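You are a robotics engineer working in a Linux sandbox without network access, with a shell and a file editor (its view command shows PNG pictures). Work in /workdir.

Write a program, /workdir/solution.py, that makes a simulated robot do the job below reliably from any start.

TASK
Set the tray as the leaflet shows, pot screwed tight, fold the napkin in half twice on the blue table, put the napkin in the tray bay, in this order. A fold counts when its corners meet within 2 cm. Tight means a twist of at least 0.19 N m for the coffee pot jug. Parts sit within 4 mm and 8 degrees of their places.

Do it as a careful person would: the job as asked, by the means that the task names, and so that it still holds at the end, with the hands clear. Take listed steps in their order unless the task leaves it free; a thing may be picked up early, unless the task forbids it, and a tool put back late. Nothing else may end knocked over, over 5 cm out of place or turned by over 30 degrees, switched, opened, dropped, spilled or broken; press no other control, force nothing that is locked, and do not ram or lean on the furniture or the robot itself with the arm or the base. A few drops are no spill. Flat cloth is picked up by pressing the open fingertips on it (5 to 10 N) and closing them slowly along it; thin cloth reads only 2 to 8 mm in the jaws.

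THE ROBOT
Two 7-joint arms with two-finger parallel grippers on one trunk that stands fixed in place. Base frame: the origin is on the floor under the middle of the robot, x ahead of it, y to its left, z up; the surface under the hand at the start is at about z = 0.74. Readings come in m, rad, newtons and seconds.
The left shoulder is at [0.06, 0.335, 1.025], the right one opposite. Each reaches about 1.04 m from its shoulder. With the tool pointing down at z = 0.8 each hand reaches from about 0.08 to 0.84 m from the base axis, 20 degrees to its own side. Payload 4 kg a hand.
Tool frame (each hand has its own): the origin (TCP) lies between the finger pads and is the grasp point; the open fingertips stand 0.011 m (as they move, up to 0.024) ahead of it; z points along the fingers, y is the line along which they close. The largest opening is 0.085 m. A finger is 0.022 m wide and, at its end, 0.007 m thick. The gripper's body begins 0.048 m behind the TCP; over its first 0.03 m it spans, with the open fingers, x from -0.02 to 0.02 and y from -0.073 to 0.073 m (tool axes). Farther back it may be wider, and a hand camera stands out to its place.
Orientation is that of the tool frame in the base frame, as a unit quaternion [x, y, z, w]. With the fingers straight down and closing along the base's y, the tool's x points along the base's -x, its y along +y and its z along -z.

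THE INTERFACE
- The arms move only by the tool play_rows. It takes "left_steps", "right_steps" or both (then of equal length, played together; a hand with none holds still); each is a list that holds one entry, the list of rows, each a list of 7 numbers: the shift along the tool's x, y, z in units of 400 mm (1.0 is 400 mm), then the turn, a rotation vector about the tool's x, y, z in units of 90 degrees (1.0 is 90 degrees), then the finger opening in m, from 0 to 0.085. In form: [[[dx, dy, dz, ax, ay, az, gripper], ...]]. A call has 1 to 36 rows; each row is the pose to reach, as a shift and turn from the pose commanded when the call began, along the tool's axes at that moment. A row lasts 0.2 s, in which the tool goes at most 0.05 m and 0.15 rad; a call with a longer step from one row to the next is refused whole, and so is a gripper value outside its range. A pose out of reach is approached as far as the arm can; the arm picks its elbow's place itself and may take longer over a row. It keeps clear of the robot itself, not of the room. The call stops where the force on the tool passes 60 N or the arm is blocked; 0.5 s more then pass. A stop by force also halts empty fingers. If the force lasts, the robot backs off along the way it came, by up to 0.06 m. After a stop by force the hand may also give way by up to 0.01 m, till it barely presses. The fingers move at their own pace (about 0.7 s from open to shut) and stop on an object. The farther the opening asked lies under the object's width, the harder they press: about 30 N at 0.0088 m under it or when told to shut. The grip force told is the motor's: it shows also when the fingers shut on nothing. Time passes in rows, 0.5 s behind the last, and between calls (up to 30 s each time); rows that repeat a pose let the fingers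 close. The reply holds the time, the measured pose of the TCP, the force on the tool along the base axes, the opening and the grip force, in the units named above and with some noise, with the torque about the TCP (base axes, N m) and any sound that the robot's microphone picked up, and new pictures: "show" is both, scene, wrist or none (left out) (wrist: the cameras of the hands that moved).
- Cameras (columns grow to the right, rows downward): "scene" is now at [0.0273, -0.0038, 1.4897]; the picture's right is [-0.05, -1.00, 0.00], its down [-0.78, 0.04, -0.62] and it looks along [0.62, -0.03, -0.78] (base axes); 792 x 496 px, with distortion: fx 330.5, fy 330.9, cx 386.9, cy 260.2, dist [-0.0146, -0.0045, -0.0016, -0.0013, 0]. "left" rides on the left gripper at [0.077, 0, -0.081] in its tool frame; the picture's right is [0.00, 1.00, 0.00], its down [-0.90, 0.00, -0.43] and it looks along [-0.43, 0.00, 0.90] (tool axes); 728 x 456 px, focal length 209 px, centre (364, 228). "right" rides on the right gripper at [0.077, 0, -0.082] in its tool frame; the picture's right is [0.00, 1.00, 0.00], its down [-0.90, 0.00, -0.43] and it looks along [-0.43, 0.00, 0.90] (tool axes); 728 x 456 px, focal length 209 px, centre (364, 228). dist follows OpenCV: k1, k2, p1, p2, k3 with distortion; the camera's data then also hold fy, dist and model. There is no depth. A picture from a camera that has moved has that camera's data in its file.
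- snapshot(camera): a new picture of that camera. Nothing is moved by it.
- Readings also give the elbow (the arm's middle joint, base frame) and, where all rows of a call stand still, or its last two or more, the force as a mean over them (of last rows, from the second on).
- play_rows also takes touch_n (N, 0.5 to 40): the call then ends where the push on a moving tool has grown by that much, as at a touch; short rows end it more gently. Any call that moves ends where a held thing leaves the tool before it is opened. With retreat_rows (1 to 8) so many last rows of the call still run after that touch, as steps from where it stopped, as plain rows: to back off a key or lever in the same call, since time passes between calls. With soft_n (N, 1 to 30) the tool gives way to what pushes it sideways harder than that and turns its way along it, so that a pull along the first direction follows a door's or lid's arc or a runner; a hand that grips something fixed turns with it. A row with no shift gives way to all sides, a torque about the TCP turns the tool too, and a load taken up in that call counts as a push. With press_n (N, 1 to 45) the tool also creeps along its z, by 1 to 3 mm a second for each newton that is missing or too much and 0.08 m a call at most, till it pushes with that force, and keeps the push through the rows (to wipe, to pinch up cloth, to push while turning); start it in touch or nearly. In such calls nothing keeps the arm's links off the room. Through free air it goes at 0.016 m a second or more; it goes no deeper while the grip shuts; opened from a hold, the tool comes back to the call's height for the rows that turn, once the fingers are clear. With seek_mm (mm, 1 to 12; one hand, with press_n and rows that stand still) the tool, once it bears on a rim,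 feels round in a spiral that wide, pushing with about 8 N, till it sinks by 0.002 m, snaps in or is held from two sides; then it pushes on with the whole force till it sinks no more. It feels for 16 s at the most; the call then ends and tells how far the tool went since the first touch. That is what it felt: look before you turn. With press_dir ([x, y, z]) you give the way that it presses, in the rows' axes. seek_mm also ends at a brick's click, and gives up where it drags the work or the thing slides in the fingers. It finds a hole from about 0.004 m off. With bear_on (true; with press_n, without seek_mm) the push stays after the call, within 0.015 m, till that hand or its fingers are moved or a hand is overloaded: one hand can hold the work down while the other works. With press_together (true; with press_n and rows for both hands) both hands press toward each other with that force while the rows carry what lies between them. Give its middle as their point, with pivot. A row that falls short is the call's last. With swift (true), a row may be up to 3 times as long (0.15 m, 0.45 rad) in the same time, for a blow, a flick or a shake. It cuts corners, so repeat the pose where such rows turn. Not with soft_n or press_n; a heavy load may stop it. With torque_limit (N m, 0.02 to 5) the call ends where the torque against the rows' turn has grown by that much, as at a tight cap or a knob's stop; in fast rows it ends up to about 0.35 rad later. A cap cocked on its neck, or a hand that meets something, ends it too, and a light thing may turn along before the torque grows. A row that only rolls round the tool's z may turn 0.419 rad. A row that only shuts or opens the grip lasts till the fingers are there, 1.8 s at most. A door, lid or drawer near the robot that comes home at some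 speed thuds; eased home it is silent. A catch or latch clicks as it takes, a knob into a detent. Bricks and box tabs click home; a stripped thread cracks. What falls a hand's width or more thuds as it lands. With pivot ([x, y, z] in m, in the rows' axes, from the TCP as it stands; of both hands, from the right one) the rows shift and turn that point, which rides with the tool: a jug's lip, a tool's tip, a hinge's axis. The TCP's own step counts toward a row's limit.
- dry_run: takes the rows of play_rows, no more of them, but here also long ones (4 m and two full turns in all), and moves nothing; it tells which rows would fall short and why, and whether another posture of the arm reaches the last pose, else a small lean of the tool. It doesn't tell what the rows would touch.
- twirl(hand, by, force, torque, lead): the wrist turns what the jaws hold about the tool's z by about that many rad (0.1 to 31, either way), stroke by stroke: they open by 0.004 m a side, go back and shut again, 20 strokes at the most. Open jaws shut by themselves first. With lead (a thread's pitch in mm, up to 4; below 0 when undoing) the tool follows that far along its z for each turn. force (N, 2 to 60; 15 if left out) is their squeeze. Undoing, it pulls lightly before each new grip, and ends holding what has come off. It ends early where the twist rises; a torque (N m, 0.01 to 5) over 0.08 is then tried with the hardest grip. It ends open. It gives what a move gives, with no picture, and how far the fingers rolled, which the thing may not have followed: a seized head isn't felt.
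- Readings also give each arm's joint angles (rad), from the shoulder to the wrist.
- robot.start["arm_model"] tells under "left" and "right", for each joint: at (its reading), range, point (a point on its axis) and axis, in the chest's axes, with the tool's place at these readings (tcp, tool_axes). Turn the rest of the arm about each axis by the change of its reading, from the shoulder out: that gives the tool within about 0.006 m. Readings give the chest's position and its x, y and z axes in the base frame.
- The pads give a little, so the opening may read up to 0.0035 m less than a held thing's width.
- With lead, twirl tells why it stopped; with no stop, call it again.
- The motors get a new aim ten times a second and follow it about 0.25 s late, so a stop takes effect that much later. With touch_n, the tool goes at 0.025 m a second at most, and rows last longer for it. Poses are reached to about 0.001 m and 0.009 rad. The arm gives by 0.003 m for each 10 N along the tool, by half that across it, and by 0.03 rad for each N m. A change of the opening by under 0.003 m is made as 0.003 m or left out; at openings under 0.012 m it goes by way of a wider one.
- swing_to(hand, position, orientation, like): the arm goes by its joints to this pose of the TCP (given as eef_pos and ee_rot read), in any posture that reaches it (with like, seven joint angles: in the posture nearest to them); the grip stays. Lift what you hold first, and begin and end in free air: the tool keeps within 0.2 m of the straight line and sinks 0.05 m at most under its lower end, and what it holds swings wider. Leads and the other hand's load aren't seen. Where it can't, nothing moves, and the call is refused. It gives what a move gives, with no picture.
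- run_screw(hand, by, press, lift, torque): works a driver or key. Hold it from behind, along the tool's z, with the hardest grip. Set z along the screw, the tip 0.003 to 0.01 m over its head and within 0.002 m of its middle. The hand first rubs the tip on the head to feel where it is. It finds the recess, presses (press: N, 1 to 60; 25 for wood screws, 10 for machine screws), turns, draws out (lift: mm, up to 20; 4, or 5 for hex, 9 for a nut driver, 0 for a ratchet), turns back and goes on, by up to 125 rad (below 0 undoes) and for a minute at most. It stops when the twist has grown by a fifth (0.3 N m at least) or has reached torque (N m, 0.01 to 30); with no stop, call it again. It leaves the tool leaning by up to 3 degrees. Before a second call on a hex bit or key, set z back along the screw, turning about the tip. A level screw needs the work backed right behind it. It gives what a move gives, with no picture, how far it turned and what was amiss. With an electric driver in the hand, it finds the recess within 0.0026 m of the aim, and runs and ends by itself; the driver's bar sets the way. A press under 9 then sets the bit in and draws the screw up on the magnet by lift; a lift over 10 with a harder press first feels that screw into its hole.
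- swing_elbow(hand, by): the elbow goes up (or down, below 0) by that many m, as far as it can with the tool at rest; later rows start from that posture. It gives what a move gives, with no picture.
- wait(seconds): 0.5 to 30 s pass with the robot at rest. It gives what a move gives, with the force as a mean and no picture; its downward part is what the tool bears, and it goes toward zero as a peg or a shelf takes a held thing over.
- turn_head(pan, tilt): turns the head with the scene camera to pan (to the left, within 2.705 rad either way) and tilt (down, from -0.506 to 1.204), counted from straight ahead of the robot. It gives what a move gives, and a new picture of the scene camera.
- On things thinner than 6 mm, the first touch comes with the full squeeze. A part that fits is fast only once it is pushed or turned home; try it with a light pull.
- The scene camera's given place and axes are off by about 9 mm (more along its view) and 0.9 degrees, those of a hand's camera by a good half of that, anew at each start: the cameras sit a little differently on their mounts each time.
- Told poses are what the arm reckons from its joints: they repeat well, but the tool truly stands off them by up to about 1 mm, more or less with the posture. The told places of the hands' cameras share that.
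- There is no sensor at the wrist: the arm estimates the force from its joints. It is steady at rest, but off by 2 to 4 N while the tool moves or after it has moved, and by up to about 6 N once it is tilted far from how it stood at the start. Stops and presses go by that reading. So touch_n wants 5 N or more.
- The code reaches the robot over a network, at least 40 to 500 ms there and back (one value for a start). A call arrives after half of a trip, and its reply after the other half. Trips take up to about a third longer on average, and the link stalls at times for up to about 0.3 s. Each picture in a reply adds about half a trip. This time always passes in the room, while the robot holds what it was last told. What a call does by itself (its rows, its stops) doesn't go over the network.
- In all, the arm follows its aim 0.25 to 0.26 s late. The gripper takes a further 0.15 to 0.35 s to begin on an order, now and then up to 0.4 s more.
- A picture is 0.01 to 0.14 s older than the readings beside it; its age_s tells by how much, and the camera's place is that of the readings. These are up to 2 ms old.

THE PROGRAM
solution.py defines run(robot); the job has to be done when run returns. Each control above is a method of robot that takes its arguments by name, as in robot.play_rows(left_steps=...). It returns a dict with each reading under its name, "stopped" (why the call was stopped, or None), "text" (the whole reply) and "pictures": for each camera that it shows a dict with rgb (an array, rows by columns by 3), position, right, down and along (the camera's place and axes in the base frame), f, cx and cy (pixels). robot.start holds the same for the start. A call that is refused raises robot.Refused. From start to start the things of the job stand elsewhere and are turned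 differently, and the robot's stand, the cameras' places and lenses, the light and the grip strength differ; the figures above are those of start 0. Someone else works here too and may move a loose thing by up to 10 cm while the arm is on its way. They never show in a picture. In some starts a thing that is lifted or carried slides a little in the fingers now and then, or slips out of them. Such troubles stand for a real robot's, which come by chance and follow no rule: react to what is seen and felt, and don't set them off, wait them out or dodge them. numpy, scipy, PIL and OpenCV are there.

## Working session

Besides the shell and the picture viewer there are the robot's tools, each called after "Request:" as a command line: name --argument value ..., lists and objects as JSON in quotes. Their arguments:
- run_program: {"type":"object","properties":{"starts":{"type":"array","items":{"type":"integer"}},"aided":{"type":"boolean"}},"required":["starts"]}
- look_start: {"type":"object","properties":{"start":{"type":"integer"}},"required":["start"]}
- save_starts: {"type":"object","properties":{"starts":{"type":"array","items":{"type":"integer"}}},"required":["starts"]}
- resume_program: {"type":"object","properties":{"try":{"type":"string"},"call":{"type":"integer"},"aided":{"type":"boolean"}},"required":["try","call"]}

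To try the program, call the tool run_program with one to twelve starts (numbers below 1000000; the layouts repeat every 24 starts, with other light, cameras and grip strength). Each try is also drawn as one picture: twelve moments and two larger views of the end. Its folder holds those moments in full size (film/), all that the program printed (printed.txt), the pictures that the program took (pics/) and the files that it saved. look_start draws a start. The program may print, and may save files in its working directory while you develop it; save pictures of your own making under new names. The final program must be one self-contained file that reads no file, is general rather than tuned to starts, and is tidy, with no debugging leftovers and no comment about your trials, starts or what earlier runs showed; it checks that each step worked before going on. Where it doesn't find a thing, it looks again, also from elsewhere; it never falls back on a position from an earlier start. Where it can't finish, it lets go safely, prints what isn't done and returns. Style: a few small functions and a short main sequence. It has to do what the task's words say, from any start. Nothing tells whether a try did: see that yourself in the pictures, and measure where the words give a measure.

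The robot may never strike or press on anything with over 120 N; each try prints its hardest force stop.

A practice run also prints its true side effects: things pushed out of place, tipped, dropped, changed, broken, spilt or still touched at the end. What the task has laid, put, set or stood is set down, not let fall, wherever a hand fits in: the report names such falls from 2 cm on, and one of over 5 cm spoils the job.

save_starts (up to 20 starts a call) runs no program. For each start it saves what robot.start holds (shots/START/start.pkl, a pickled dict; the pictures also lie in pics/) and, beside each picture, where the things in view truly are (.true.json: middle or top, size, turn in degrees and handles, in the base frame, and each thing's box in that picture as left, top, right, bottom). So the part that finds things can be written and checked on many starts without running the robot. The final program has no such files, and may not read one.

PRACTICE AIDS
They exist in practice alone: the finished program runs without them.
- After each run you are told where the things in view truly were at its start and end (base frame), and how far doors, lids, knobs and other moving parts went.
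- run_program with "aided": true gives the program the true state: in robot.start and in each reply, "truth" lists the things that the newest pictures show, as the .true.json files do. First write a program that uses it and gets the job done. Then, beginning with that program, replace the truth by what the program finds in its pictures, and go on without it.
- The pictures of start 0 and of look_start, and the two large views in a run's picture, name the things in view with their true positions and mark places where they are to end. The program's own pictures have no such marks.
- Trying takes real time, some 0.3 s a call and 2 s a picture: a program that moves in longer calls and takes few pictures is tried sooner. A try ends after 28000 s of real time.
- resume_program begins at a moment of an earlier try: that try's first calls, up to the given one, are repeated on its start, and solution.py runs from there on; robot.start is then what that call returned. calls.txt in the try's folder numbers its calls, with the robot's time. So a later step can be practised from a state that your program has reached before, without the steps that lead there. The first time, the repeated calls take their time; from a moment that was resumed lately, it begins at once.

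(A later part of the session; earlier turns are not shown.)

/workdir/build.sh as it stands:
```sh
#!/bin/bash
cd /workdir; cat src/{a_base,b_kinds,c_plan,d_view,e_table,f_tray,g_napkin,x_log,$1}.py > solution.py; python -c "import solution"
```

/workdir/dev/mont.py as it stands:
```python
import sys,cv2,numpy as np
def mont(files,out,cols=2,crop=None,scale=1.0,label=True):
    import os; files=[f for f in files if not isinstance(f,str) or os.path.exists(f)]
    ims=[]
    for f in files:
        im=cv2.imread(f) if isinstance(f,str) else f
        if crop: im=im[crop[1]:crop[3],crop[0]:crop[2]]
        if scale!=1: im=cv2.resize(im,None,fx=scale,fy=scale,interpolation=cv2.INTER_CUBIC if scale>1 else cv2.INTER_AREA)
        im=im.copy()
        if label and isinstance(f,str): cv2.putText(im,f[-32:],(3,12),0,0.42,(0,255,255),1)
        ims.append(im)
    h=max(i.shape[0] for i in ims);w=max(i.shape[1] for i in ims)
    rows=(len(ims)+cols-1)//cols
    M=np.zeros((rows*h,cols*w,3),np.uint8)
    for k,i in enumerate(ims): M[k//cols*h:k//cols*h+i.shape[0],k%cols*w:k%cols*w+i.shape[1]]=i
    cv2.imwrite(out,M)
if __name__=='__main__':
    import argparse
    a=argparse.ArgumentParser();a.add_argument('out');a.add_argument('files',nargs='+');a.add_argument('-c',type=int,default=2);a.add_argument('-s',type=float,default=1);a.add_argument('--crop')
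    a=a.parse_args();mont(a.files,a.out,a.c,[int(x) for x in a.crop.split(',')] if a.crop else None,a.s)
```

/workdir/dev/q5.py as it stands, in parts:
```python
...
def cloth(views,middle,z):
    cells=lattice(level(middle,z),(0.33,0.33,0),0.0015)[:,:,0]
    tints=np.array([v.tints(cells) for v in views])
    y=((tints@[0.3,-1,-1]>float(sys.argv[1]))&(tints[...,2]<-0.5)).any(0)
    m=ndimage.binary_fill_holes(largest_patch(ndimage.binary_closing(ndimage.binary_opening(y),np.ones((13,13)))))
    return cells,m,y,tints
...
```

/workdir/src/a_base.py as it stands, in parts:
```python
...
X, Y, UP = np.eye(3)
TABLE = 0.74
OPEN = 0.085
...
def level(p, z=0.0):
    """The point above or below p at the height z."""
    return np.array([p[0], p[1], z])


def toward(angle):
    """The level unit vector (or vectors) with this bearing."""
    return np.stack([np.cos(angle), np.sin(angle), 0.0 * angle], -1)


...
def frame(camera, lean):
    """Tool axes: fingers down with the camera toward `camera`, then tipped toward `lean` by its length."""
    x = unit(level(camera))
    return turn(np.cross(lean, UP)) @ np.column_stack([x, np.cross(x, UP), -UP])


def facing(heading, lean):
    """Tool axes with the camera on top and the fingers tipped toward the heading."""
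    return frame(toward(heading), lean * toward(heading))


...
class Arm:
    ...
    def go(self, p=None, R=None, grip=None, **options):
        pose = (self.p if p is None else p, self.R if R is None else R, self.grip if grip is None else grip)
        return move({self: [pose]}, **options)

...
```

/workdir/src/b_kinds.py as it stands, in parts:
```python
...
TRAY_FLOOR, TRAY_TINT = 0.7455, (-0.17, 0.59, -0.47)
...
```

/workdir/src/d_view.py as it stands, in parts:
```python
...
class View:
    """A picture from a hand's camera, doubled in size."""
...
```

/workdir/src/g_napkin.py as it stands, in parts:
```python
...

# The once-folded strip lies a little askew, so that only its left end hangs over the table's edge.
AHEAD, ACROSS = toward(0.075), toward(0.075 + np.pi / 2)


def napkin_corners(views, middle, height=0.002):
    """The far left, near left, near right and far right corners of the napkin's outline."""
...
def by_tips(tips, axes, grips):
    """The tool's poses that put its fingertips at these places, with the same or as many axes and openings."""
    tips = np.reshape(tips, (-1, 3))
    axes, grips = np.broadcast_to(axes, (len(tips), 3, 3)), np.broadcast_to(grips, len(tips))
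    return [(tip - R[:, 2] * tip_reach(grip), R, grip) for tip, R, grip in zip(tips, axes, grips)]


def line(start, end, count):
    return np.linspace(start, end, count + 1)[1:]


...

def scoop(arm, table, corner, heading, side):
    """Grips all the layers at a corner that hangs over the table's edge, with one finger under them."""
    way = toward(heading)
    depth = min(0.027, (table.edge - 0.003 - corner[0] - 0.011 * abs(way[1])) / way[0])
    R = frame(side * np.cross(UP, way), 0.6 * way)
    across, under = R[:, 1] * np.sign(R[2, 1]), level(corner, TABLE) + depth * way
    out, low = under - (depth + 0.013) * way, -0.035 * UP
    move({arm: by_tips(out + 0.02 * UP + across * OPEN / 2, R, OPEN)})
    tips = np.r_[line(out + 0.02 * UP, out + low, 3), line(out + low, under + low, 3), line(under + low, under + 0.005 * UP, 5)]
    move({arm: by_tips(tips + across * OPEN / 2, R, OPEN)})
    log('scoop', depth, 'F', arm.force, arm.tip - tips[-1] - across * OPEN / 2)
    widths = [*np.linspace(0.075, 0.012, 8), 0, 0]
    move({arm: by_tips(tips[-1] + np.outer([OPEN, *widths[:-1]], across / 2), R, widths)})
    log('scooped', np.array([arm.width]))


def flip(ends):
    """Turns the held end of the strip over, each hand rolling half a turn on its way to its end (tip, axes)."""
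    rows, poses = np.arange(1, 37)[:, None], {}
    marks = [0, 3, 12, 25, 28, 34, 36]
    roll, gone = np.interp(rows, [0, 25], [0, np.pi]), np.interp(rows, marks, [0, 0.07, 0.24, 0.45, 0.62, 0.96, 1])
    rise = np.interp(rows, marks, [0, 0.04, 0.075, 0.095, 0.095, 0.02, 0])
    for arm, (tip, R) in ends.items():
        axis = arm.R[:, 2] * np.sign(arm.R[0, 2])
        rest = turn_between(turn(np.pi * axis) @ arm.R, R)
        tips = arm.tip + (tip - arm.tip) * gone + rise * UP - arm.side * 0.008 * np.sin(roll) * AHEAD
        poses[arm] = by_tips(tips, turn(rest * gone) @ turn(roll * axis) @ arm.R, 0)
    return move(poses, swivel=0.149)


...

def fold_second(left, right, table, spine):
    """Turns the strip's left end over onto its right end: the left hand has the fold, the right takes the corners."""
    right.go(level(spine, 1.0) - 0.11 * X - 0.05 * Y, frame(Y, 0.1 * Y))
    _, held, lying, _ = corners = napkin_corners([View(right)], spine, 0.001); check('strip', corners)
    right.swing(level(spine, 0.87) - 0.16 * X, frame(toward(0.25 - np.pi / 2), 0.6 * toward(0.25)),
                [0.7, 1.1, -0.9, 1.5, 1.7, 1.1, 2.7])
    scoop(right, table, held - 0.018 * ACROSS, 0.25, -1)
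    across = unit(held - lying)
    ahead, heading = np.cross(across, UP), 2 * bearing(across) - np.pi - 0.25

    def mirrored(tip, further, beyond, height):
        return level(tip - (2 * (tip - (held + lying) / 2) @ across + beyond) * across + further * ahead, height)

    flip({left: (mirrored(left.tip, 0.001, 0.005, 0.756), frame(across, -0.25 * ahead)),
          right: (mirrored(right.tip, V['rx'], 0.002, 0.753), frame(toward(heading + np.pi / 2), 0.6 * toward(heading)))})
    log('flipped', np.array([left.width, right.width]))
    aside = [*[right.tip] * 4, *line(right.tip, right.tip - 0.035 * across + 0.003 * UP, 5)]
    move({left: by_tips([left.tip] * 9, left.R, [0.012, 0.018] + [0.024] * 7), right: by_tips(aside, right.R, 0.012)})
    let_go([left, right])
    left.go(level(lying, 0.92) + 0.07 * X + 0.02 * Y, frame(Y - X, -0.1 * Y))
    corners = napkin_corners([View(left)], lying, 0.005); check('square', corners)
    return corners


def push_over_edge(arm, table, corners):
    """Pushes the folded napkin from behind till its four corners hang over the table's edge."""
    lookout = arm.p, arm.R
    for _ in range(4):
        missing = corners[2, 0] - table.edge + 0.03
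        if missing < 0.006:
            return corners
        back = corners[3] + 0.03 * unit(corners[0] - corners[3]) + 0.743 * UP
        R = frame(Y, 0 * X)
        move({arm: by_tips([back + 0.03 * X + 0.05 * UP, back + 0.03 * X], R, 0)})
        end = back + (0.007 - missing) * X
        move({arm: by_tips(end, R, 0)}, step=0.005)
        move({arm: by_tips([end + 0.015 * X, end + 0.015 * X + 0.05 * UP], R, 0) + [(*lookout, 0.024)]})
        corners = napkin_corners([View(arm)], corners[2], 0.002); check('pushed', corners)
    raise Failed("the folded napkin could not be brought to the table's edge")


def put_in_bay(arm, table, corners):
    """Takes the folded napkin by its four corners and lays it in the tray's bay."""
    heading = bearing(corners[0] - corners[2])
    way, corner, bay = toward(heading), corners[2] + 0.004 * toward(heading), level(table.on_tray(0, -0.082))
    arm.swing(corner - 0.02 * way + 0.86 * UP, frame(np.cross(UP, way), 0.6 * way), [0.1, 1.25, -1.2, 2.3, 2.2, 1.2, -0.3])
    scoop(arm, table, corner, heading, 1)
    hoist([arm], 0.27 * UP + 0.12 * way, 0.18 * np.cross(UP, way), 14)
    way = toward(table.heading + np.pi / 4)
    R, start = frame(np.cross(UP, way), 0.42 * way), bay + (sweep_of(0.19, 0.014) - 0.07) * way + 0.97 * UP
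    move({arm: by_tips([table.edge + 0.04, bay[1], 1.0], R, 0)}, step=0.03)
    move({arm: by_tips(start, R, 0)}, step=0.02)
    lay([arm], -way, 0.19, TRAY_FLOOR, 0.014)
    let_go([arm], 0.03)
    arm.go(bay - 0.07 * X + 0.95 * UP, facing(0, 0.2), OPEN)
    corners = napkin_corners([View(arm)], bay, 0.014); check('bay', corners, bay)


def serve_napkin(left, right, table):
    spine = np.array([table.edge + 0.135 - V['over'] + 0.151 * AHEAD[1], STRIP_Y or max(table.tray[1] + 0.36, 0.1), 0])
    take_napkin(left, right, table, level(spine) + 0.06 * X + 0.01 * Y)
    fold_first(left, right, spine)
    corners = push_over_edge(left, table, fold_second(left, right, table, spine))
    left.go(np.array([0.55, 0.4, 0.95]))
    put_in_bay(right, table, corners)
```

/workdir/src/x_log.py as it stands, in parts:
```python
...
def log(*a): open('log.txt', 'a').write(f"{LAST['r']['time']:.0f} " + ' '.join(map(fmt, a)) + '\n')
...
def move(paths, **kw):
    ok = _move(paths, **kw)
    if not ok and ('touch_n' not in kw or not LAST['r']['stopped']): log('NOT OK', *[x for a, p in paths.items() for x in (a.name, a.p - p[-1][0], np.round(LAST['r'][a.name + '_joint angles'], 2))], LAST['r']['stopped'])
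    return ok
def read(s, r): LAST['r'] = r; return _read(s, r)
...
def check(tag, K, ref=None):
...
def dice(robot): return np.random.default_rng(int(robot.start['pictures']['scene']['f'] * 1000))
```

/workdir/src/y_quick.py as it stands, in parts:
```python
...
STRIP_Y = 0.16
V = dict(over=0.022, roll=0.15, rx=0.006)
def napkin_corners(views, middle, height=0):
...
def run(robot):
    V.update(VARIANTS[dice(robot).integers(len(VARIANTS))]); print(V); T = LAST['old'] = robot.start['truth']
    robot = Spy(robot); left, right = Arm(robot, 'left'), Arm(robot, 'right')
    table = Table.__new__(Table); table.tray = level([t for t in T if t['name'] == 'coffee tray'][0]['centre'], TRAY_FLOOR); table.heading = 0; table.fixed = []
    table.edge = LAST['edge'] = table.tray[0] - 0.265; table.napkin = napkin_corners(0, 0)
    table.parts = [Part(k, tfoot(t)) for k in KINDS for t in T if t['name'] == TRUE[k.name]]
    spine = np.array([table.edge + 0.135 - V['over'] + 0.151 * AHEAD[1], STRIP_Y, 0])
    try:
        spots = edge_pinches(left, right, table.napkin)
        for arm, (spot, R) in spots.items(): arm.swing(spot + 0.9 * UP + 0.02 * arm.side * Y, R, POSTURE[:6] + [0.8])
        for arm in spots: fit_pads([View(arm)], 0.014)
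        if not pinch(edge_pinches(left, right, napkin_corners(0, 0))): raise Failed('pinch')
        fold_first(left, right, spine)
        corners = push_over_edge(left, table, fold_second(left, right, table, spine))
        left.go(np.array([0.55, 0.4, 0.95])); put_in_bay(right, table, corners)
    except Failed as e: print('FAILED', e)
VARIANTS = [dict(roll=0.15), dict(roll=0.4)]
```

View /workdir/v/m.png

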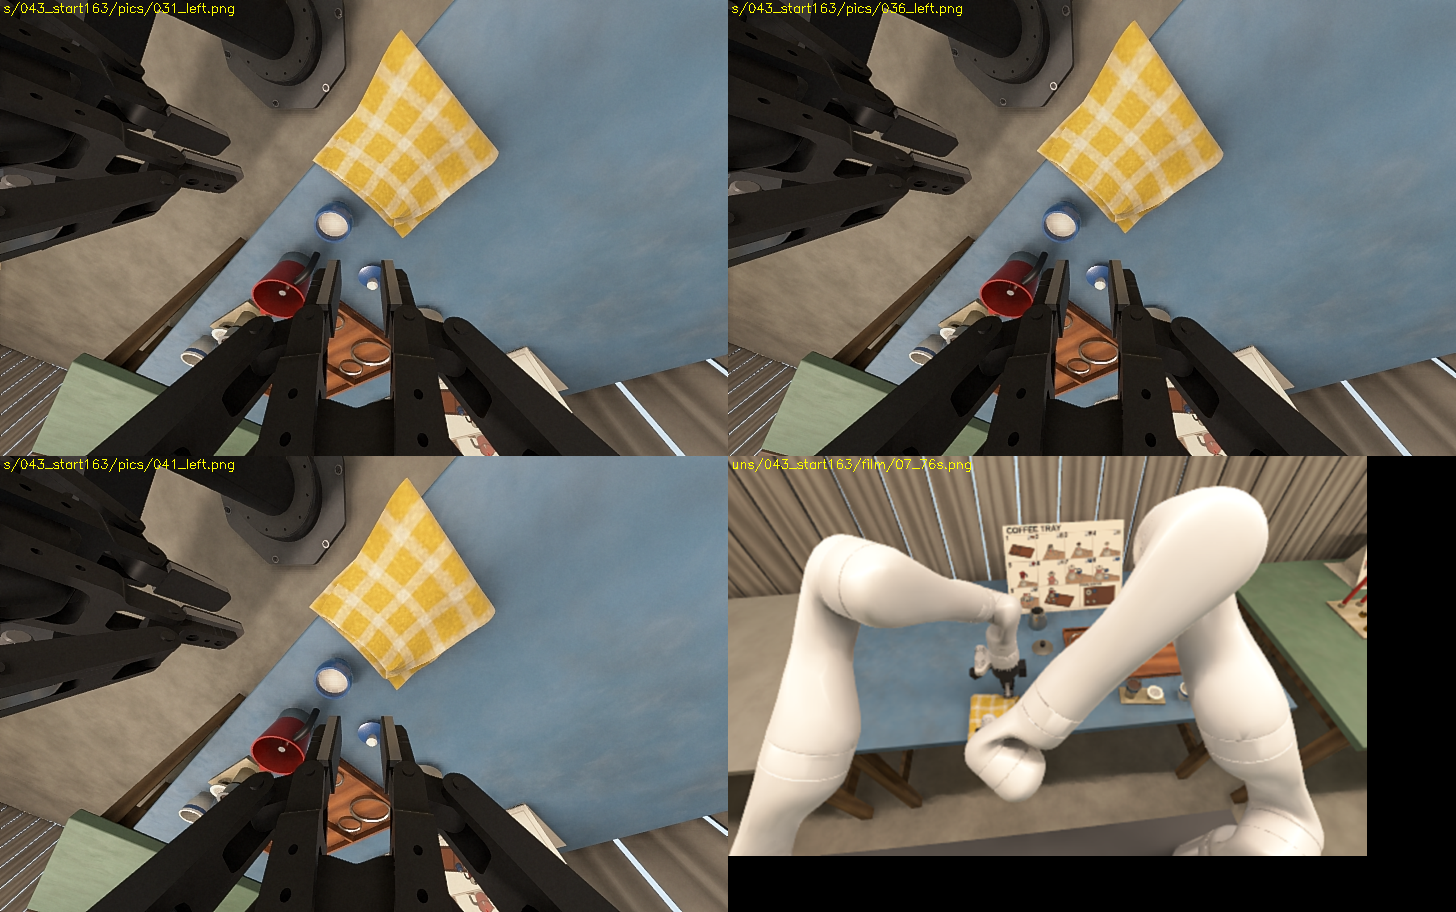

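```bash
cd /workdir
cp -r src src_old2 && python - <<'E'
import re
s=open('src/g_napkin.py').read()
s=s.replace('''# The once-folded strip lies a little askew, so that only its left end hangs over the table's edge.
AHEAD, ACROSS = toward(0.075), toward(0.075 + np.pi / 2)
''','''AHEAD, ACROSS = X, Y
''')
a=s.index('def scoop('); b=s.index('def flip(')
s=s[:a]+'''def scoop(arm, table, corner, heading, side):
    """Grips all the layers at a corner that hangs over the table's edge, with one finger under them."""
    way = toward(heading)
    R = frame(side * np.cross(UP, way), 0.6 * way)
    across = R[:, 1] * np.sign(R[2, 1])
    under = level(corner, TABLE) + (table.edge - 0.002 - corner[0] - 0.011 * abs(way[1])) / way[0] * way
    out, low, bite = under - 0.04 * way, -0.03 * UP, under + V['adv'] * way + 0.005 * UP
    move({arm: by_tips(out + 0.02 * UP + across * OPEN / 2, R, OPEN)})
    tips = np.r_[line(out + 0.02 * UP, out + low, 3), line(out + low, under + low, 3),
                 line(under + low, under + 0.005 * UP, 5), line(under + 0.005 * UP, bite, 3)]
    move({arm: by_tips(tips + across * OPEN / 2, R, OPEN)})
    log('scoop', (bite - corner) @ way, 'F', arm.force, arm.tip - tips[-1] - across * OPEN / 2)
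    widths = [*np.linspace(0.075, 0.012, 8), 0, 0]
    move({arm: by_tips(bite + np.outer([OPEN, *widths[:-1]], across / 2), R, widths)})
    log('scooped', np.array([arm.width]))


def pat(arm, spot, R):
    """Presses the closed fingertips lightly on the cloth."""
    move({arm: by_tips([spot + 0.05 * UP, spot + 0.02 * UP], R, 0)})
    move({arm: by_tips(spot + 0.003 * UP, R, 0)}, step=0.006)
    arm.go(press_n=4)
    log('pat', arm.tip - spot, arm.force)
    arm.go(arm.p + 0.04 * UP, step=0.01)


'''+s[b:]
s=s.replace("mirrored(right.tip, V['rx'], 0.002, 0.753)","mirrored(right.tip, V['rx'], V['ry'], V['rz'])").replace("mirrored(left.tip, 0.001, 0.005, 0.756)","mirrored(left.tip, V['lx'], V['ly'], 0.756)")
s=s.replace('''    corners = napkin_corners([View(left)], lying, 0.005); check('square', corners)
    return corners
''','''    corners = napkin_corners([View(left)], lying, 0.005); check('square', corners); View(right)
    look = left.p, left.R
    pat(left, level(corners[2], TABLE) + [0.036, 0.025, 0], frame(Y, 0 * X))
    left.go(*look)
    corners = napkin_corners([View(left)], lying, 0.005); check('square', corners)
    return corners
''')
a=s.index('def push_over_edge('); b=s.index('def put_in_bay(')
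s=s[:a]+s[b:]
s=s.replace('''    corners = napkin_corners([View(arm)], bay, 0.014); check('bay', corners, bay)
''','''    corners = napkin_corners([View(arm)], bay, 0.014); check('bay', corners, bay)
    pat(arm, level(corners[2], TRAY_FLOOR) + [0.025, 0.025, 0], facing(0, 0.1))
    arm.go(bay - 0.07 * X + 0.95 * UP, facing(0, 0.2), OPEN)
    corners = napkin_corners([View(arm)], bay, 0.014); check('bay', corners, bay)
''')
s=s.replace("push_over_edge(left, table, fold_second(left, right, table, spine))","fold_second(left, right, table, spine)")
open('src/g_napkin.py','w').write(s)
q=open('src/y_quick.py').read()
q=q.replace("push_over_edge(left, table, fold_second(left, right, table, spine))","fold_second(left, right, table, spine)")
q=q.replace("V = dict(over=0.022, roll=0.15, rx=0.006)","V = dict(over=0.017, roll=0.15, rx=0.006, ry=0.007, rz=0.753, lx=0.001, ly=0.008, adv=0.006)")
q=re.sub(r"VARIANTS = .*","VARIANTS = [dict(rz=0.753), dict(rz=0.748)]",q).replace("print(V);","print(VARIANTS[dice(robot).integers(len(VARIANTS))]);")
open('src/y_quick.py','w').write(q)
E
./build.sh y_quick
```

```text
(no output)
```

Request:
run_program --starts '[139,147,149,163,173,187]' --aided true

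```text
start 139: the program ran to its end; ended at 147 s after 48 calls; force stops 0; side effects: none; picture: runs/044_start139/film.png
truly, at the start (base frame, m): coffee pot boiler middle [0.836, -0.073, 0.772], turned -102.0 degrees; coffee funnel middle [0.496, -0.315, 0.779], turned -97.0 degrees; filter gasket middle [0.487, -0.384, 0.762], turned -97.0 degrees; coffee pot lid middle [0.714, -0.078, 0.757], turned -68.0 degrees; demitasse middle [0.477, -0.476, 0.762], turned 150.0 degrees; demitasse middle [0.617, -0.626, 0.762], turned 51.0 degrees; blue sugar bowl middle [0.471, -0.034, 0.758], turned -80.0 degrees; sugar bowl lid middle [0.579, -0.07, 0.755], turned -172.0 degrees; coffee pot jug middle [0.487, -0.141, 0.775], turned 89.0 degrees; napkin middle [0.606, 0.219, 0.74], its own corners [[0.447, 0.374, 0.741], [0.452, 0.072, 0.741], [0.755, 0.07, 0.741], [0.751, 0.372, 0.742]], 100% lying open; blue table top [0.765, -0.1, 0.74], turned -90.0 degrees; tray bay top [0.67, -0.432, 0.745], turned -90.0 degrees; funnel rest middle [0.491, -0.35, 0.759], turned -97.0 degrees; coffee tray middle [0.67, -0.35, 0.75], turned -90.0 degrees
truly, at the end (base frame, m): coffee pot boiler middle [0.836, -0.073, 0.772], turned -102.0 degrees; coffee funnel middle [0.496, -0.315, 0.779], turned -97.0 degrees; filter gasket middle [0.487, -0.384, 0.762], turned -97.0 degrees; coffee pot lid middle [0.714, -0.078, 0.757], turned -68.0 degrees; demitasse middle [0.477, -0.476, 0.762], turned 150.0 degrees; demitasse middle [0.617, -0.626, 0.762], turned 51.0 degrees; blue sugar bowl middle [0.471, -0.034, 0.758], turned -80.0 degrees; sugar bowl lid middle [0.579, -0.07, 0.755], turned -172.0 degrees; coffee pot jug middle [0.487, -0.141,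 0.775], turned 89.0 degrees; napkin middle [0.685, -0.423, 0.762], its own corners [[0.595, -0.494, 0.748], [0.605, -0.497, 0.747], [0.678, -0.374, 0.75], [0.602, -0.502, 0.751]], 26% lying open; blue table top [0.765, -0.1, 0.74], turned -90.0 degrees; tray bay top [0.67, -0.432, 0.745], turned -90.0 degrees; coffee tray middle [0.67, -0.35, 0.75], turned -90.0 degrees; funnel rest middle [0.491, -0.35, 0.759], turned -97.0 degrees
{'rz': 0.753}
square 15 g[-4 6 1][-4 7 1] | square 11 g[-4 6 1][-4 7 1] | bay 148  | bay 148  |

start 147: the program ran to its end; ended at 143 s after 48 calls; force stops 0; side effects: none; picture: runs/044_start147/film.png
truly, at the start (base frame, m): coffee pot boiler middle [0.829, -0.125, 0.772], turned -115.0 degrees; coffee funnel middle [0.52, -0.388, 0.779], turned -96.0 degrees; filter gasket middle [0.512, -0.458, 0.762], turned -96.0 degrees; coffee pot lid middle [0.722, -0.093, 0.757], turned -93.0 degrees; demitasse middle [0.642, -0.683, 0.762], turned 11.0 degrees; demitasse middle [0.537, -0.553, 0.762], turned 161.0 degrees; blue sugar bowl middle [0.548, -0.074, 0.758], turned -85.0 degrees; sugar bowl lid middle [0.624, -0.128, 0.755], turned -107.0 degrees; coffee pot jug middle [0.529, -0.2, 0.775], turned 96.0 degrees; napkin middle [0.677, 0.186, 0.74], its own corners [[0.57, 0.38, 0.741], [0.487, 0.089, 0.741], [0.778, 0.001, 0.741], [0.86, 0.291, 0.742]], 100% lying open; blue table top [0.815, -0.15, 0.74], turned -90.0 degrees; tray bay top [0.72, -0.482, 0.745], turned -90.0 degrees; funnel rest middle [0.516, -0.423, 0.759], turned -96.0 degrees; coffee tray middle [0.72, -0.4, 0.75], turned -90.0 degrees
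truly, at the end (base frame, m): coffee pot boiler middle [0.829, -0.125, 0.772], turned -115.0 degrees; coffee funnel middle [0.52, -0.388, 0.779], turned -96.0 degrees; filter gasket middle [0.512, -0.458, 0.762], turned -96.0 degrees; coffee pot lid middle [0.722, -0.093, 0.757], turned -93.0 degrees; demitasse middle [0.642, -0.683, 0.762], turned 11.0 degrees; demitasse middle [0.537, -0.553, 0.762], turned 161.0 degrees; blue sugar bowl middle [0.548, -0.074, 0.758], turned -85.0 degrees; sugar bowl lid middle [0.624, -0.128, 0.755], turned -107.0 degrees; coffee pot jug middle [0.529, -0.2, 0.775], turned 96.0 degrees; napkin middle [0.726, -0.484, 0.753], its own corners [[0.655, -0.56, 0.748], [0.65, -0.55, 0.748], [0.654, -0.55, 0.747], [0.663, -0.558, 0.751]], 25% lying open; blue table top [0.815, -0.15, 0.74], turned -90.0 degrees; tray bay top [0.72, -0.482, 0.745], turned -90.0 degrees; coffee tray middle [0.72, -0.4, 0.75], turned -90.0 degrees; funnel rest middle [0.516, -0.423, 0.759], turned -96.0 degrees; coffee tray leaflet middle [1.0, -0.43, 0.873], turned -102.0 degrees
{'rz': 0.753}
square 16 g[-2 4 2][-5 5 1] | square 16 g[-2 4 2][-5 5 1] | bay 15  | bay 15  |

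start 149: the program ran to its end; ended at 131 s after 48 calls; force stops 0; side effects: none; picture: runs/044_start149/film.png
truly, at the start (base frame, m): coffee pot boiler middle [0.7, -0.075, 0.772], turned -90.0 degrees; coffee funnel middle [0.425, -0.244, 0.779], turned -86.0 degrees; filter gasket middle [0.43, -0.314, 0.762], turned -86.0 degrees; coffee pot lid middle [0.603, -0.097, 0.757], turned -91.0 degrees; demitasse middle [0.455, -0.478, 0.762], turned -108.0 degrees; demitasse middle [0.472, -0.63, 0.762], turned 56.0 degrees; blue sugar bowl middle [0.847, -0.047, 0.758], turned 162.0 degrees; sugar bowl lid middle [0.548, -0.012, 0.755], turned -84.0 degrees; coffee pot jug middle [0.41, -0.106, 0.775], turned 100.0 degrees; napkin middle [0.571, 0.205, 0.74], its own corners [[0.374, 0.306, 0.741], [0.467, 0.019, 0.741], [0.758, 0.107, 0.741], [0.664, 0.394, 0.742]], 100% lying open; tray bay top [0.62, -0.432, 0.745], turned -90.0 degrees; funnel rest middle [0.427, -0.279, 0.759], turned -86.0 degrees; coffee tray middle [0.62, -0.35, 0.75], turned -90.0 degrees
truly, at the end (base frame, m): coffee pot boiler middle [0.7, -0.075, 0.772], turned -90.0 degrees; coffee funnel middle [0.425, -0.244, 0.779], turned -86.0 degrees; filter gasket middle [0.43, -0.314, 0.762], turned -86.0 degrees; coffee pot lid middle [0.603, -0.097, 0.757], turned -91.0 degrees; demitasse middle [0.455, -0.478, 0.762], turned -108.0 degrees; demitasse middle [0.472, -0.63, 0.762], turned 56.0 degrees; blue sugar bowl middle [0.847, -0.047, 0.758], turned 162.0 degrees; sugar bowl lid middle [0.548, -0.012, 0.755], turned -84.0 degrees; coffee pot jug middle [0.444, -0.156, 0.775], turned 95.0 degrees; napkin middle [0.622, -0.43, 0.749], its own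 corners [[0.548, -0.506, 0.748], [0.552, -0.499, 0.747], [0.555, -0.499, 0.747], [0.554, -0.497, 0.75]], 27% lying open; blue table top [0.715, -0.1, 0.74], turned -90.0 degrees; tray bay top [0.62, -0.432, 0.745], turned -90.0 degrees; coffee tray middle [0.62, -0.35, 0.75], turned -90.0 degrees; funnel rest middle [0.427, -0.279, 0.759], turned -86.0 degrees; coffee tray leaflet middle [0.889, -0.34, 0.873], turned -96.0 degrees
{'rz': 0.753}
square 14 g[-2 6 6][-6 6 1] | square 8 g[-2 6 6][-6 6 1] | bay 11  | bay 11  |

start 163: the program ran to its end; ended at 125 s after 48 calls; force stops 0; side effects: none; picture: runs/044_start163/film.png
truly, at the start (base frame, m): coffee pot boiler middle [0.836, -0.073, 0.772], turned -102.0 degrees; coffee funnel middle [0.496, -0.315, 0.779], turned -97.0 degrees; filter gasket middle [0.487, -0.384, 0.762], turned -97.0 degrees; coffee pot lid middle [0.714, -0.078, 0.757], turned -68.0 degrees; demitasse middle [0.477, -0.476, 0.762], turned 150.0 degrees; demitasse middle [0.616, -0.626, 0.762], turned 51.0 degrees; blue sugar bowl middle [0.471, -0.034, 0.758], turned -80.0 degrees; sugar bowl lid middle [0.579, -0.07, 0.755], turned -172.0 degrees; coffee pot jug middle [0.487, -0.141, 0.775], turned 89.0 degrees; napkin middle [0.606, 0.219, 0.74], its own corners [[0.447, 0.374, 0.741], [0.452, 0.071, 0.741], [0.755, 0.07, 0.741], [0.751, 0.372, 0.742]], 100% lying open; blue table top [0.765, -0.1, 0.74], turned -90.0 degrees; tray bay top [0.67, -0.432, 0.745], turned -90.0 degrees; funnel rest middle [0.491, -0.35, 0.759], turned -97.0 degrees; coffee tray middle [0.67, -0.35, 0.75], turned -90.0 degrees
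truly, at the end (base frame, m): coffee pot boiler middle [0.836, -0.073, 0.772], turned -102.0 degrees; coffee funnel middle [0.496, -0.315, 0.779], turned -97.0 degrees; filter gasket middle [0.487, -0.384, 0.762], turned -97.0 degrees; coffee pot lid middle [0.714, -0.078, 0.757], turned -68.0 degrees; demitasse middle [0.477, -0.476, 0.762], turned 150.0 degrees; demitasse middle [0.616, -0.626, 0.762], turned 51.0 degrees; blue sugar bowl middle [0.471, -0.034, 0.758], turned -80.0 degrees; sugar bowl lid middle [0.579, -0.07, 0.755], turned -172.0 degrees; coffee pot jug middle [0.487, -0.141, 0.775], turned 89.0 degrees; napkin middle [0.672, -0.427, 0.752], its own corners [[0.599, -0.507, 0.748], [0.601, -0.498, 0.748], [0.607, -0.497, 0.747], [0.606, -0.496, 0.752]], 25% lying open; blue table top [0.765, -0.1, 0.74], turned -90.0 degrees; tray bay top [0.67, -0.432, 0.745], turned -90.0 degrees; coffee tray middle [0.67, -0.35, 0.75], turned -90.0 degrees; funnel rest middle [0.491, -0.35, 0.759], turned -97.0 degrees
{'rz': 0.753}
square 20 g[-5 6 1][-4 7 1] | square 13 g[-5 6 1][-4 7 1] | bay 13  | bay 13  |

start 173: the program ran to its end; ended at 134 s after 48 calls; force stops 0; side effects: none; picture: runs/044_start173/film.png
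truly, at the start (base frame, m): coffee pot boiler middle [0.7, -0.075, 0.772], turned -90.0 degrees; coffee funnel middle [0.425, -0.244, 0.779], turned -86.0 degrees; filter gasket middle [0.43, -0.314, 0.762], turned -86.0 degrees; coffee pot lid middle [0.603, -0.097, 0.757], turned -91.0 degrees; demitasse middle [0.455, -0.478, 0.762], turned -108.0 degrees; demitasse middle [0.472, -0.629, 0.762], turned 56.0 degrees; blue sugar bowl middle [0.847, -0.047, 0.758], turned 162.0 degrees; sugar bowl lid middle [0.548, -0.012, 0.755], turned -84.0 degrees; coffee pot jug middle [0.41, -0.106, 0.775], turned 100.0 degrees; napkin middle [0.571, 0.205, 0.74], its own corners [[0.374, 0.306, 0.741], [0.467, 0.019, 0.741], [0.758, 0.108, 0.741], [0.664, 0.395, 0.742]], 100% lying open; blue table top [0.715, -0.1, 0.74], turned -90.0 degrees; tray bay top [0.62, -0.432, 0.745], turned -90.0 degrees; funnel rest middle [0.427, -0.279, 0.759], turned -86.0 degrees; coffee tray middle [0.62, -0.35, 0.75], turned -90.0 degrees
truly, at the end (base frame, m): coffee pot boiler middle [0.7, -0.075, 0.772], turned -90.0 degrees; coffee funnel middle [0.425, -0.244, 0.779], turned -86.0 degrees; filter gasket middle [0.43, -0.314, 0.762], turned -86.0 degrees; coffee pot lid middle [0.603, -0.097, 0.757], turned -91.0 degrees; demitasse middle [0.455, -0.478, 0.762], turned -108.0 degrees; demitasse middle [0.472, -0.629, 0.762], turned 56.0 degrees; blue sugar bowl middle [0.847, -0.047, 0.758], turned 162.0 degrees; sugar bowl lid middle [0.548, -0.012, 0.755], turned -84.0 degrees; coffee pot jug middle [0.41, -0.106, 0.775], turned 100.0 degrees; napkin middle [0.627, -0.431, 0.754], its own corners [[0.547, -0.503, 0.748], [0.554, -0.5, 0.748], [0.558, -0.498, 0.747],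 [0.556, -0.493, 0.752]], 25% lying open; blue table top [0.715, -0.1, 0.74], turned -90.0 degrees; tray bay top [0.62, -0.432, 0.745], turned -90.0 degrees; coffee tray middle [0.62, -0.35, 0.75], turned -90.0 degrees; funnel rest middle [0.427, -0.279, 0.759], turned -86.0 degrees; coffee tray leaflet middle [0.889, -0.34, 0.873], turned -96.0 degrees
{'rz': 0.748}
square 14 g[-2 5 6][-5 6 1] | square 14 g[-2 5 6][-5 6 1] | bay 14  | bay 14  |

start 187: the program ran to its end; ended at 140 s after 48 calls; force stops 0; side effects: none; picture: runs/044_start187/film.png
truly, at the start (base frame, m): coffee pot boiler middle [0.836, -0.073, 0.772], turned -102.0 degrees; coffee funnel middle [0.496, -0.315, 0.779], turned -97.0 degrees; filter gasket middle [0.487, -0.384, 0.762], turned -97.0 degrees; coffee pot lid middle [0.714, -0.078, 0.757], turned -68.0 degrees; demitasse middle [0.477, -0.476, 0.762], turned 150.0 degrees; demitasse middle [0.616, -0.626, 0.762], turned 51.0 degrees; blue sugar bowl middle [0.471, -0.034, 0.758], turned -80.0 degrees; sugar bowl lid middle [0.579, -0.07, 0.755], turned -172.0 degrees; coffee pot jug middle [0.487, -0.141, 0.775], turned 89.0 degrees; napkin middle [0.606, 0.219, 0.74], its own corners [[0.447, 0.374, 0.741], [0.452, 0.071, 0.741], [0.755, 0.07, 0.741], [0.751, 0.372, 0.742]], 100% lying open; blue table top [0.765, -0.1, 0.74], turned -90.0 degrees; tray bay top [0.67, -0.432, 0.745], turned -90.0 degrees; funnel rest middle [0.491, -0.35, 0.759], turned -97.0 degrees; coffee tray middle [0.67, -0.35, 0.75], turned -90.0 degrees
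truly, at the end (base frame, m): coffee pot boiler middle [0.836, -0.073, 0.772], turned -102.0 degrees; coffee funnel middle [0.496, -0.315, 0.779], turned -97.0 degrees; filter gasket middle [0.487, -0.384, 0.762], turned -97.0 degrees; coffee pot lid middle [0.714, -0.078, 0.757], turned -68.0 degrees; demitasse middle [0.477, -0.476, 0.762], turned 150.0 degrees; demitasse middle [0.616, -0.626, 0.762], turned 51.0 degrees; blue sugar bowl middle [0.471, -0.034, 0.758], turned -80.0 degrees; sugar bowl lid middle [0.579, -0.07, 0.755], turned -172.0 degrees; coffee pot jug middle [0.487, -0.141, 0.775], turned 89.0 degrees; napkin middle [0.661, -0.453, 0.755], its own corners [[0.597, -0.518, 0.757], [0.602, -0.518, 0.747], [0.629, -0.529, 0.747], [0.606, -0.525, 0.756]], 24% lying open; blue table top [0.765, -0.1, 0.74], turned -90.0 degrees; tray bay top [0.67, -0.432, 0.745], turned -90.0 degrees; coffee tray middle [0.67, -0.35, 0.75], turned -90.0 degrees; funnel rest middle [0.491, -0.35, 0.759], turned -97.0 degrees
{'rz': 0.748}
square 26 g[-2 4 5][-5 4 1] | square 22 g[-2 4 5][-5 4 1] | bay 30  | bay 35  |
```

```bash
cd /workdir && for d in runs/044_start*; do echo == $d; grep -v pinch $d/log.txt | cut -c1-150; done; ls runs/044_start187/pics | grep png; rm -f v/m.png; python dev/mont.py v/m.png $(ls runs/044_start187/pics/*.png | tail -5 | head -4) $(ls runs/044_start139/pics/*.png | tail -3 | head -2) -c 2 -s 1.5 --crop 130,20,600,330
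```

```text
== runs/044_start139
53 strip top-low R[-4 6 1] L[-4 7 1] over[13 17 12 16] z[-2 -1 -1 0] seen-mean R[0 0] L[0 0] sides[150 303 150 303]
67 scoop 0.0156 F [0.4 0.3 1.3] [-0.3 0 -0.5]
69 scooped [1.9]
78 flipped [2.6 2.6]
87 square S=15 x[3 -2 -4 3] y[-2 3 1 -2] z[-5 -2 2 10] over[16] seen-mean[5 -9] sides[147 141 146 137] top 0.768 
93 pat [-0.3 -0.8 3.5] [-0.9 -1.5 2.1]
97 square S=11 x[3 -1 -5 1] y[-3 2 4 -2] z[-5 -2 -2 0] over[16] seen-mean[2 -5] sides[149 136 149 136] top 0.768 
109 scoop 0.0083 F [1.4 1.6 0.1] [0.5 -0.5 -0.3]
111 scooped [2.6]
138 bay S=148 x[57 -16 -23 -18] y[93 -30 -30 -35] z[10 8 14 15] over[-216] seen-mean[-25 -27] sides[129 199 129 109] top 0.815 [107 36 8 119 -74 -63 5
142 pat [-0.1 -0.2 4] [-0.3 -1.3 2.9]
146 bay S=148 x[58 -15 -25 -18] y[93 -30 -27 -35] z[10 7 8 11] over[-215] seen-mean[-21 -33] sides[121 188 128 111] top 0.815 [93 45 -9 110 -71 -68 57
== runs/044_start147
47 strip top-low R[-2 4 2] L[-5 5 1] over[14 16 10 15] z[-3 -1 0 1] seen-mean R[0 0] L[0 0] sides[150 303 150 303]
61 scoop 0.014 F [-1.5 1 -1.7] [-1.7 -1.6 2.1]
64 scooped [2]
72 flipped [2 2]
81 square S=16 x[-3 -5 1 7] y[0 4 -1 -4] z[-1 0 1 9] over[12] seen-mean[-2 4] sides[146 141 146 144] top 0.778 
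87 pat [0.2 0.9 3] [-0.1 0.2 2.1]
91 square S=16 x[-3 -5 1 6] y[1 5 -1 -4] z[-1 0 0 8] over[12] seen-mean[-2 5] sides[145 141 148 146] top 0.778 
104 scoop 0.0088 F [-1.1 1.9 0.9] [-0.3 0.1 1.1]
107 scooped [3.3]
133 bay S=15 x[-1 -5 0 8] y[4 4 -6 -4] z[7 8 8 11] over[-200] seen-mean[4 -5] sides[137 148 137 130] top 0.78 [70 64 -67 70 -61 -78 76 -65]
138 pat [-0.4 0 3.9] [-1 1.7 3.4]
142 bay S=15 x[-1 -5 0 8] y[4 4 -6 -4] z[7 8 8 11] over[-200] seen-mean[5 -7] sides[138 146 138 130] top 0.78 [70 64 -69 67 -59 -79 78 -65]
== runs/044_start149
42 strip top-low R[-2 6 6] L[-6 6 1] over[15 17 10 16] z[-6 0 0 1] seen-mean R[0 0] L[0 0] sides[150 303 150 303]
54 scoop 0.0145 F [0.2 -1.9 -0.7] [-0.5 -0.4 0.3]
57 scooped [2.1]
65 flipped [2.7 2.1]
74 square S=14 x[1 -1 -5 4] y[-3 2 -1 2] z[-5 1 4 8] over[17] seen-mean[-4 -1] sides[152 144 154 143] top 0.762 
79 pat [0.4 -0.2 2.8] [-0.6 -0.2 2.9]
83 square S=8 x[1 0 -3 3] y[-2 3 -1 1] z[-5 -3 -3 2] over[17] seen-mean[-3 -1] sides[151 142 152 148] top 0.762 
94 scoop 0.0163 F [2 0.5 -2.6] [-0.3 -0.1 0.6]
97 scooped [3.6]
122 bay S=11 x[3 0 -4 2] y[1 1 -6 3] z[7 7 8 10] over[-197] seen-mean[1 -3] sides[144 149 139 141] top 0.765 [71 74 -73 77 -67 -71 71 -67]
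127 pat [0.5 -0.9 3.7] [-0.2 1.3 3.2]
130 bay S=11 x[3 0 -4 2] y[1 1 -6 3] z[7 7 8 10] over[-197] seen-mean[1 -3] sides[143 151 148 140] top 0.765 [70 76 -73 79 -67 -72 81 -64]
== runs/044_start163
38 strip top-low R[-5 6 1] L[-4 7 1] over[13 18 12 16] z[-2 -1 -1 0] seen-mean R[0 0] L[0 0] sides[150 303 150 303]
52 scoop 0.0156 F [-1.1 -0.8 -0.2] [-0.4 0.7 0.1]
54 scooped [2.3]
62 flipped [2.3 3.2]
71 square S=20 x[-1 -5 1 4] y[-2 3 -1 1] z[-2 0 18 17] over[14] seen-mean[-1 -4] sides[152 149 138 140] top 0.766 
76 pat [-0.2 -0.4 3.2] [-0.4 -1.6 2.8]
80 square S=13 x[1 -3 -1 4] y[-1 3 -2 1] z[-2 -1 7 10] over[16] seen-mean[-1 -2] sides[154 148 138 142] top 0.766 
91 scoop 0.0116 F [-0.7 -1.7 -0.2] [1 -0.9 -0]
94 scooped [3.2]
118 bay S=13 x[4 -2 -4 3] y[3 2 -8 4] z[7 8 8 12] over[-198] seen-mean[-5 -2] sides[148 150 139 134] top 0.772 [74 71 -73 80 -71 -70 67 -62]
122 pat [-0.4 -0.9 4.3] [0.5 -0.6 4.4]
125 bay S=13 x[4 -2 -4 3] y[3 2 -8 4] z[7 8 8 12] over[-198] seen-mean[-5 -4] sides[148 153 137 134] top 0.772 [76 71 -71 82 -71 -71 65 -62]
== runs/044_start173
48 strip top-low R[-2 5 6] L[-5 6 1] over[15 17 11 16] z[-6 0 0 1] seen-mean R[0 0] L[0 0] sides[150 303 150 303]
60 scoop 0.0151 F [-2.7 -0.1 0.8] [-0.2 0.5 0.8]
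62 scooped [2]
70 flipped [2.8 2.4]
79 square S=14 x[1 -1 -5 4] y[-3 0 -2 3] z[-6 0 2 7] over[15] seen-mean[0 -1] sides[149 145 154 147] top 0.761 
84 pat [1 -0.1 3] [1 2.4 3]
88 square S=14 x[2 -1 -4 4] y[-2 0 -3 4] z[-7 -2 -1 6] over[15] seen-mean[-1 0] sides[152 145 154 143] top 0.761 
99 scoop 0.0096 F [-3.3 -0.1 1] [0.3 0.1 0.5]
101 scooped [3.2]
126 bay S=14 x[4 0 -7 2] y[0 -2 -5 5] z[7 8 8 12] over[-199] seen-mean[-2 -2] sides[145 153 132 131] top 0.782 [90 59 -53 84 -69 -68 64 -69]
131 pat [0.1 -0.3 4.4] [-2.4 -1.6 2.7]
134 bay S=14 x[4 0 -7 2] y[0 -2 -5 5] z[7 8 8 12] over[-199] seen-mean[-2 -2] sides[145 153 134 129] top 0.782 [90 59 -53 84 -69 -68 65 -67]
== runs/044_start187
32 NOT OK left [-0.5 1.1 -1.8] [-0.55 0.84 -0.89 1.53 0.71 1.11 1.04] right [-1.2 -1.3 -8.3] [0.33 1 -0.66 1.05 0.44 1.1 0.7] None
46 strip top-low R[-2 4 5] L[-5 4 1] over[14 16 11 16] z[-5 0 0 1] seen-mean R[0 0] L[0 0] sides[150 302 150 302]
60 scoop 0.0151 F [2 -3.9 -1.9] [-0.2 0.5 -0.2]
63 scooped [2.1]
71 flipped [2.1 2.4]
80 square S=26 x[5 3 -10 3] y[-7 -5 12 0] z[-8 -7 4 11] over[17] seen-mean[-2 -5] sides[132 131 146 140] top 0.768 
86 pat [-1.2 -0.1 3.3] [2.5 0.3 5.9]
88 NOT OK left [2.3 4.9 -17.3] [0.78 0.74 0.03 1.68 0.01 0.7 -2.35] None
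90 NOT OK left [-0.04 -0 -0.126] [0.83 0.75 0.17 1.64 -0.1 0.86 -2.7] stopped in row 6 (left hand): the arm was blocked (hand on the other arm); the c
90 square S=22 x[5 2 -8 1] y[-6 -4 11 -1] z[-8 -6 0 6] over[17] seen-mean[-9 16] sides[140 110 149 135] top 0.769 
103 scoop 0.0277 F [1.8 -3.5 -2] [-0.3 0.6 0.4]
106 scooped [5.1]
131 bay S=30 x[13 -2 -10 -2] y[-6 5 5 -2] z[7 11 23 23] over[-203] seen-mean[-7 -5] sides[133 128 129 144] top 0.775 [41 60 -88 31 -70 -96 58 -83]
136 pat [0.1 0.1 4.8] [-2.1 -2.5 2.8]
140 bay S=35 x[21 -6 -11 -2] y[-6 5 5 -2] z[7 7 17 16] over[-203] seen-mean[-7 -2] sides[136 125 127 142] top 0.775 [43 60 -90 31 -68 -93 58 -82]
000_left.png
000_right.png
000_scene.png
004_left.png
005_right.png
019_right.png
032_left.png
033_right.png
041_left.png
058_right.png
065_right.png
```

View /workdir/v/m.png

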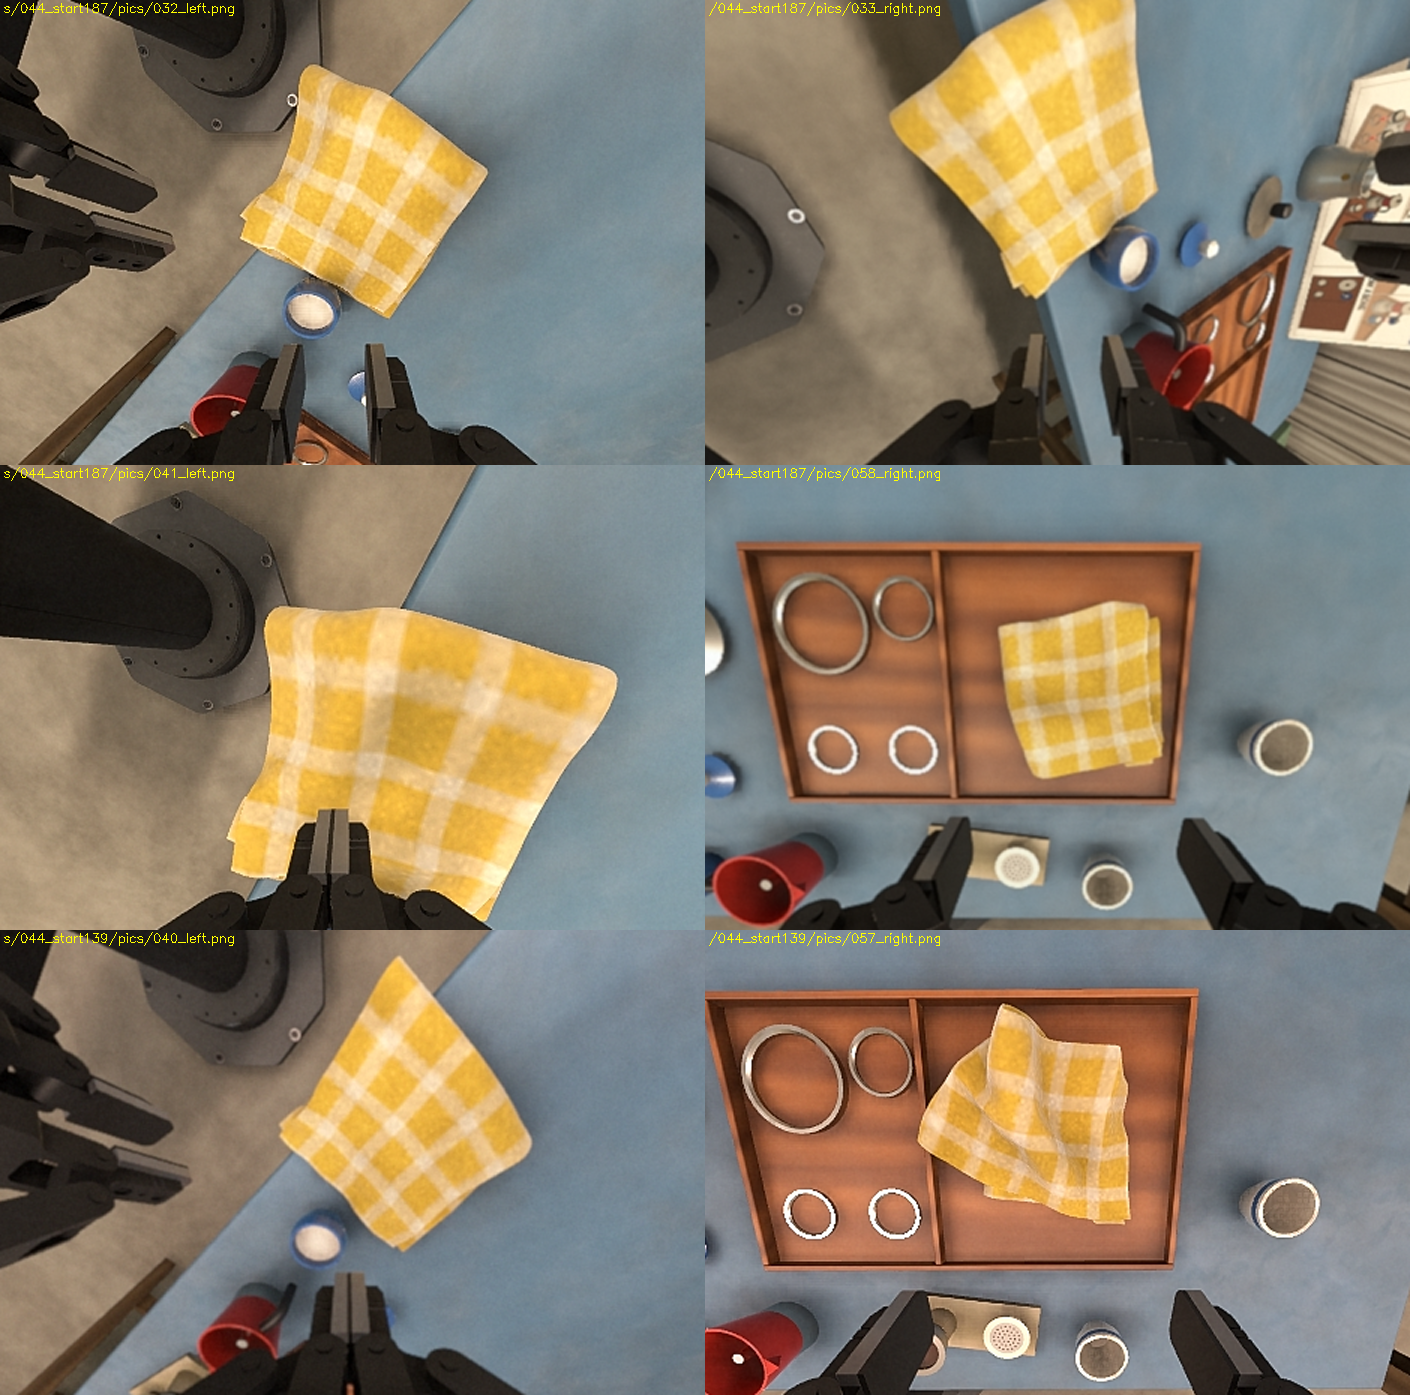

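```bash
cd /workdir
for d in runs/038_start* runs/039_start* runs/040_start* runs/041_start*; do n=$(grep -c -i -E "left the tool|slip" $d/log.txt 2>/dev/null); [ "$n" != "0" ] && echo == $d && grep -i -E -A3 "left the tool|slip" $d/log.txt | cut -c1-230; done 2>/dev/null | head -70; ls -d runs/038* runs/039* runs/040* runs/041* | wc -l
```

```text
== runs/038_start0
== runs/038_start10
== runs/038_start13
== runs/038_start2
== runs/041_start96
350 NOT OK right [-0.129 0.041 -0.112] [0.27 0.82 -0.23 1.47 0.27 0.57 -0.14] stopped in row 9 (right hand): the held thing left the tool; the commanded pose is now the measured one
364   search pot lid 0.0703 [0.524 -0.158 0.74]
381   search pot lid 0.1335 [0.528 -0.156 0.746]
381   fit pot lid 0.2427
== runs/041_start99
28
```

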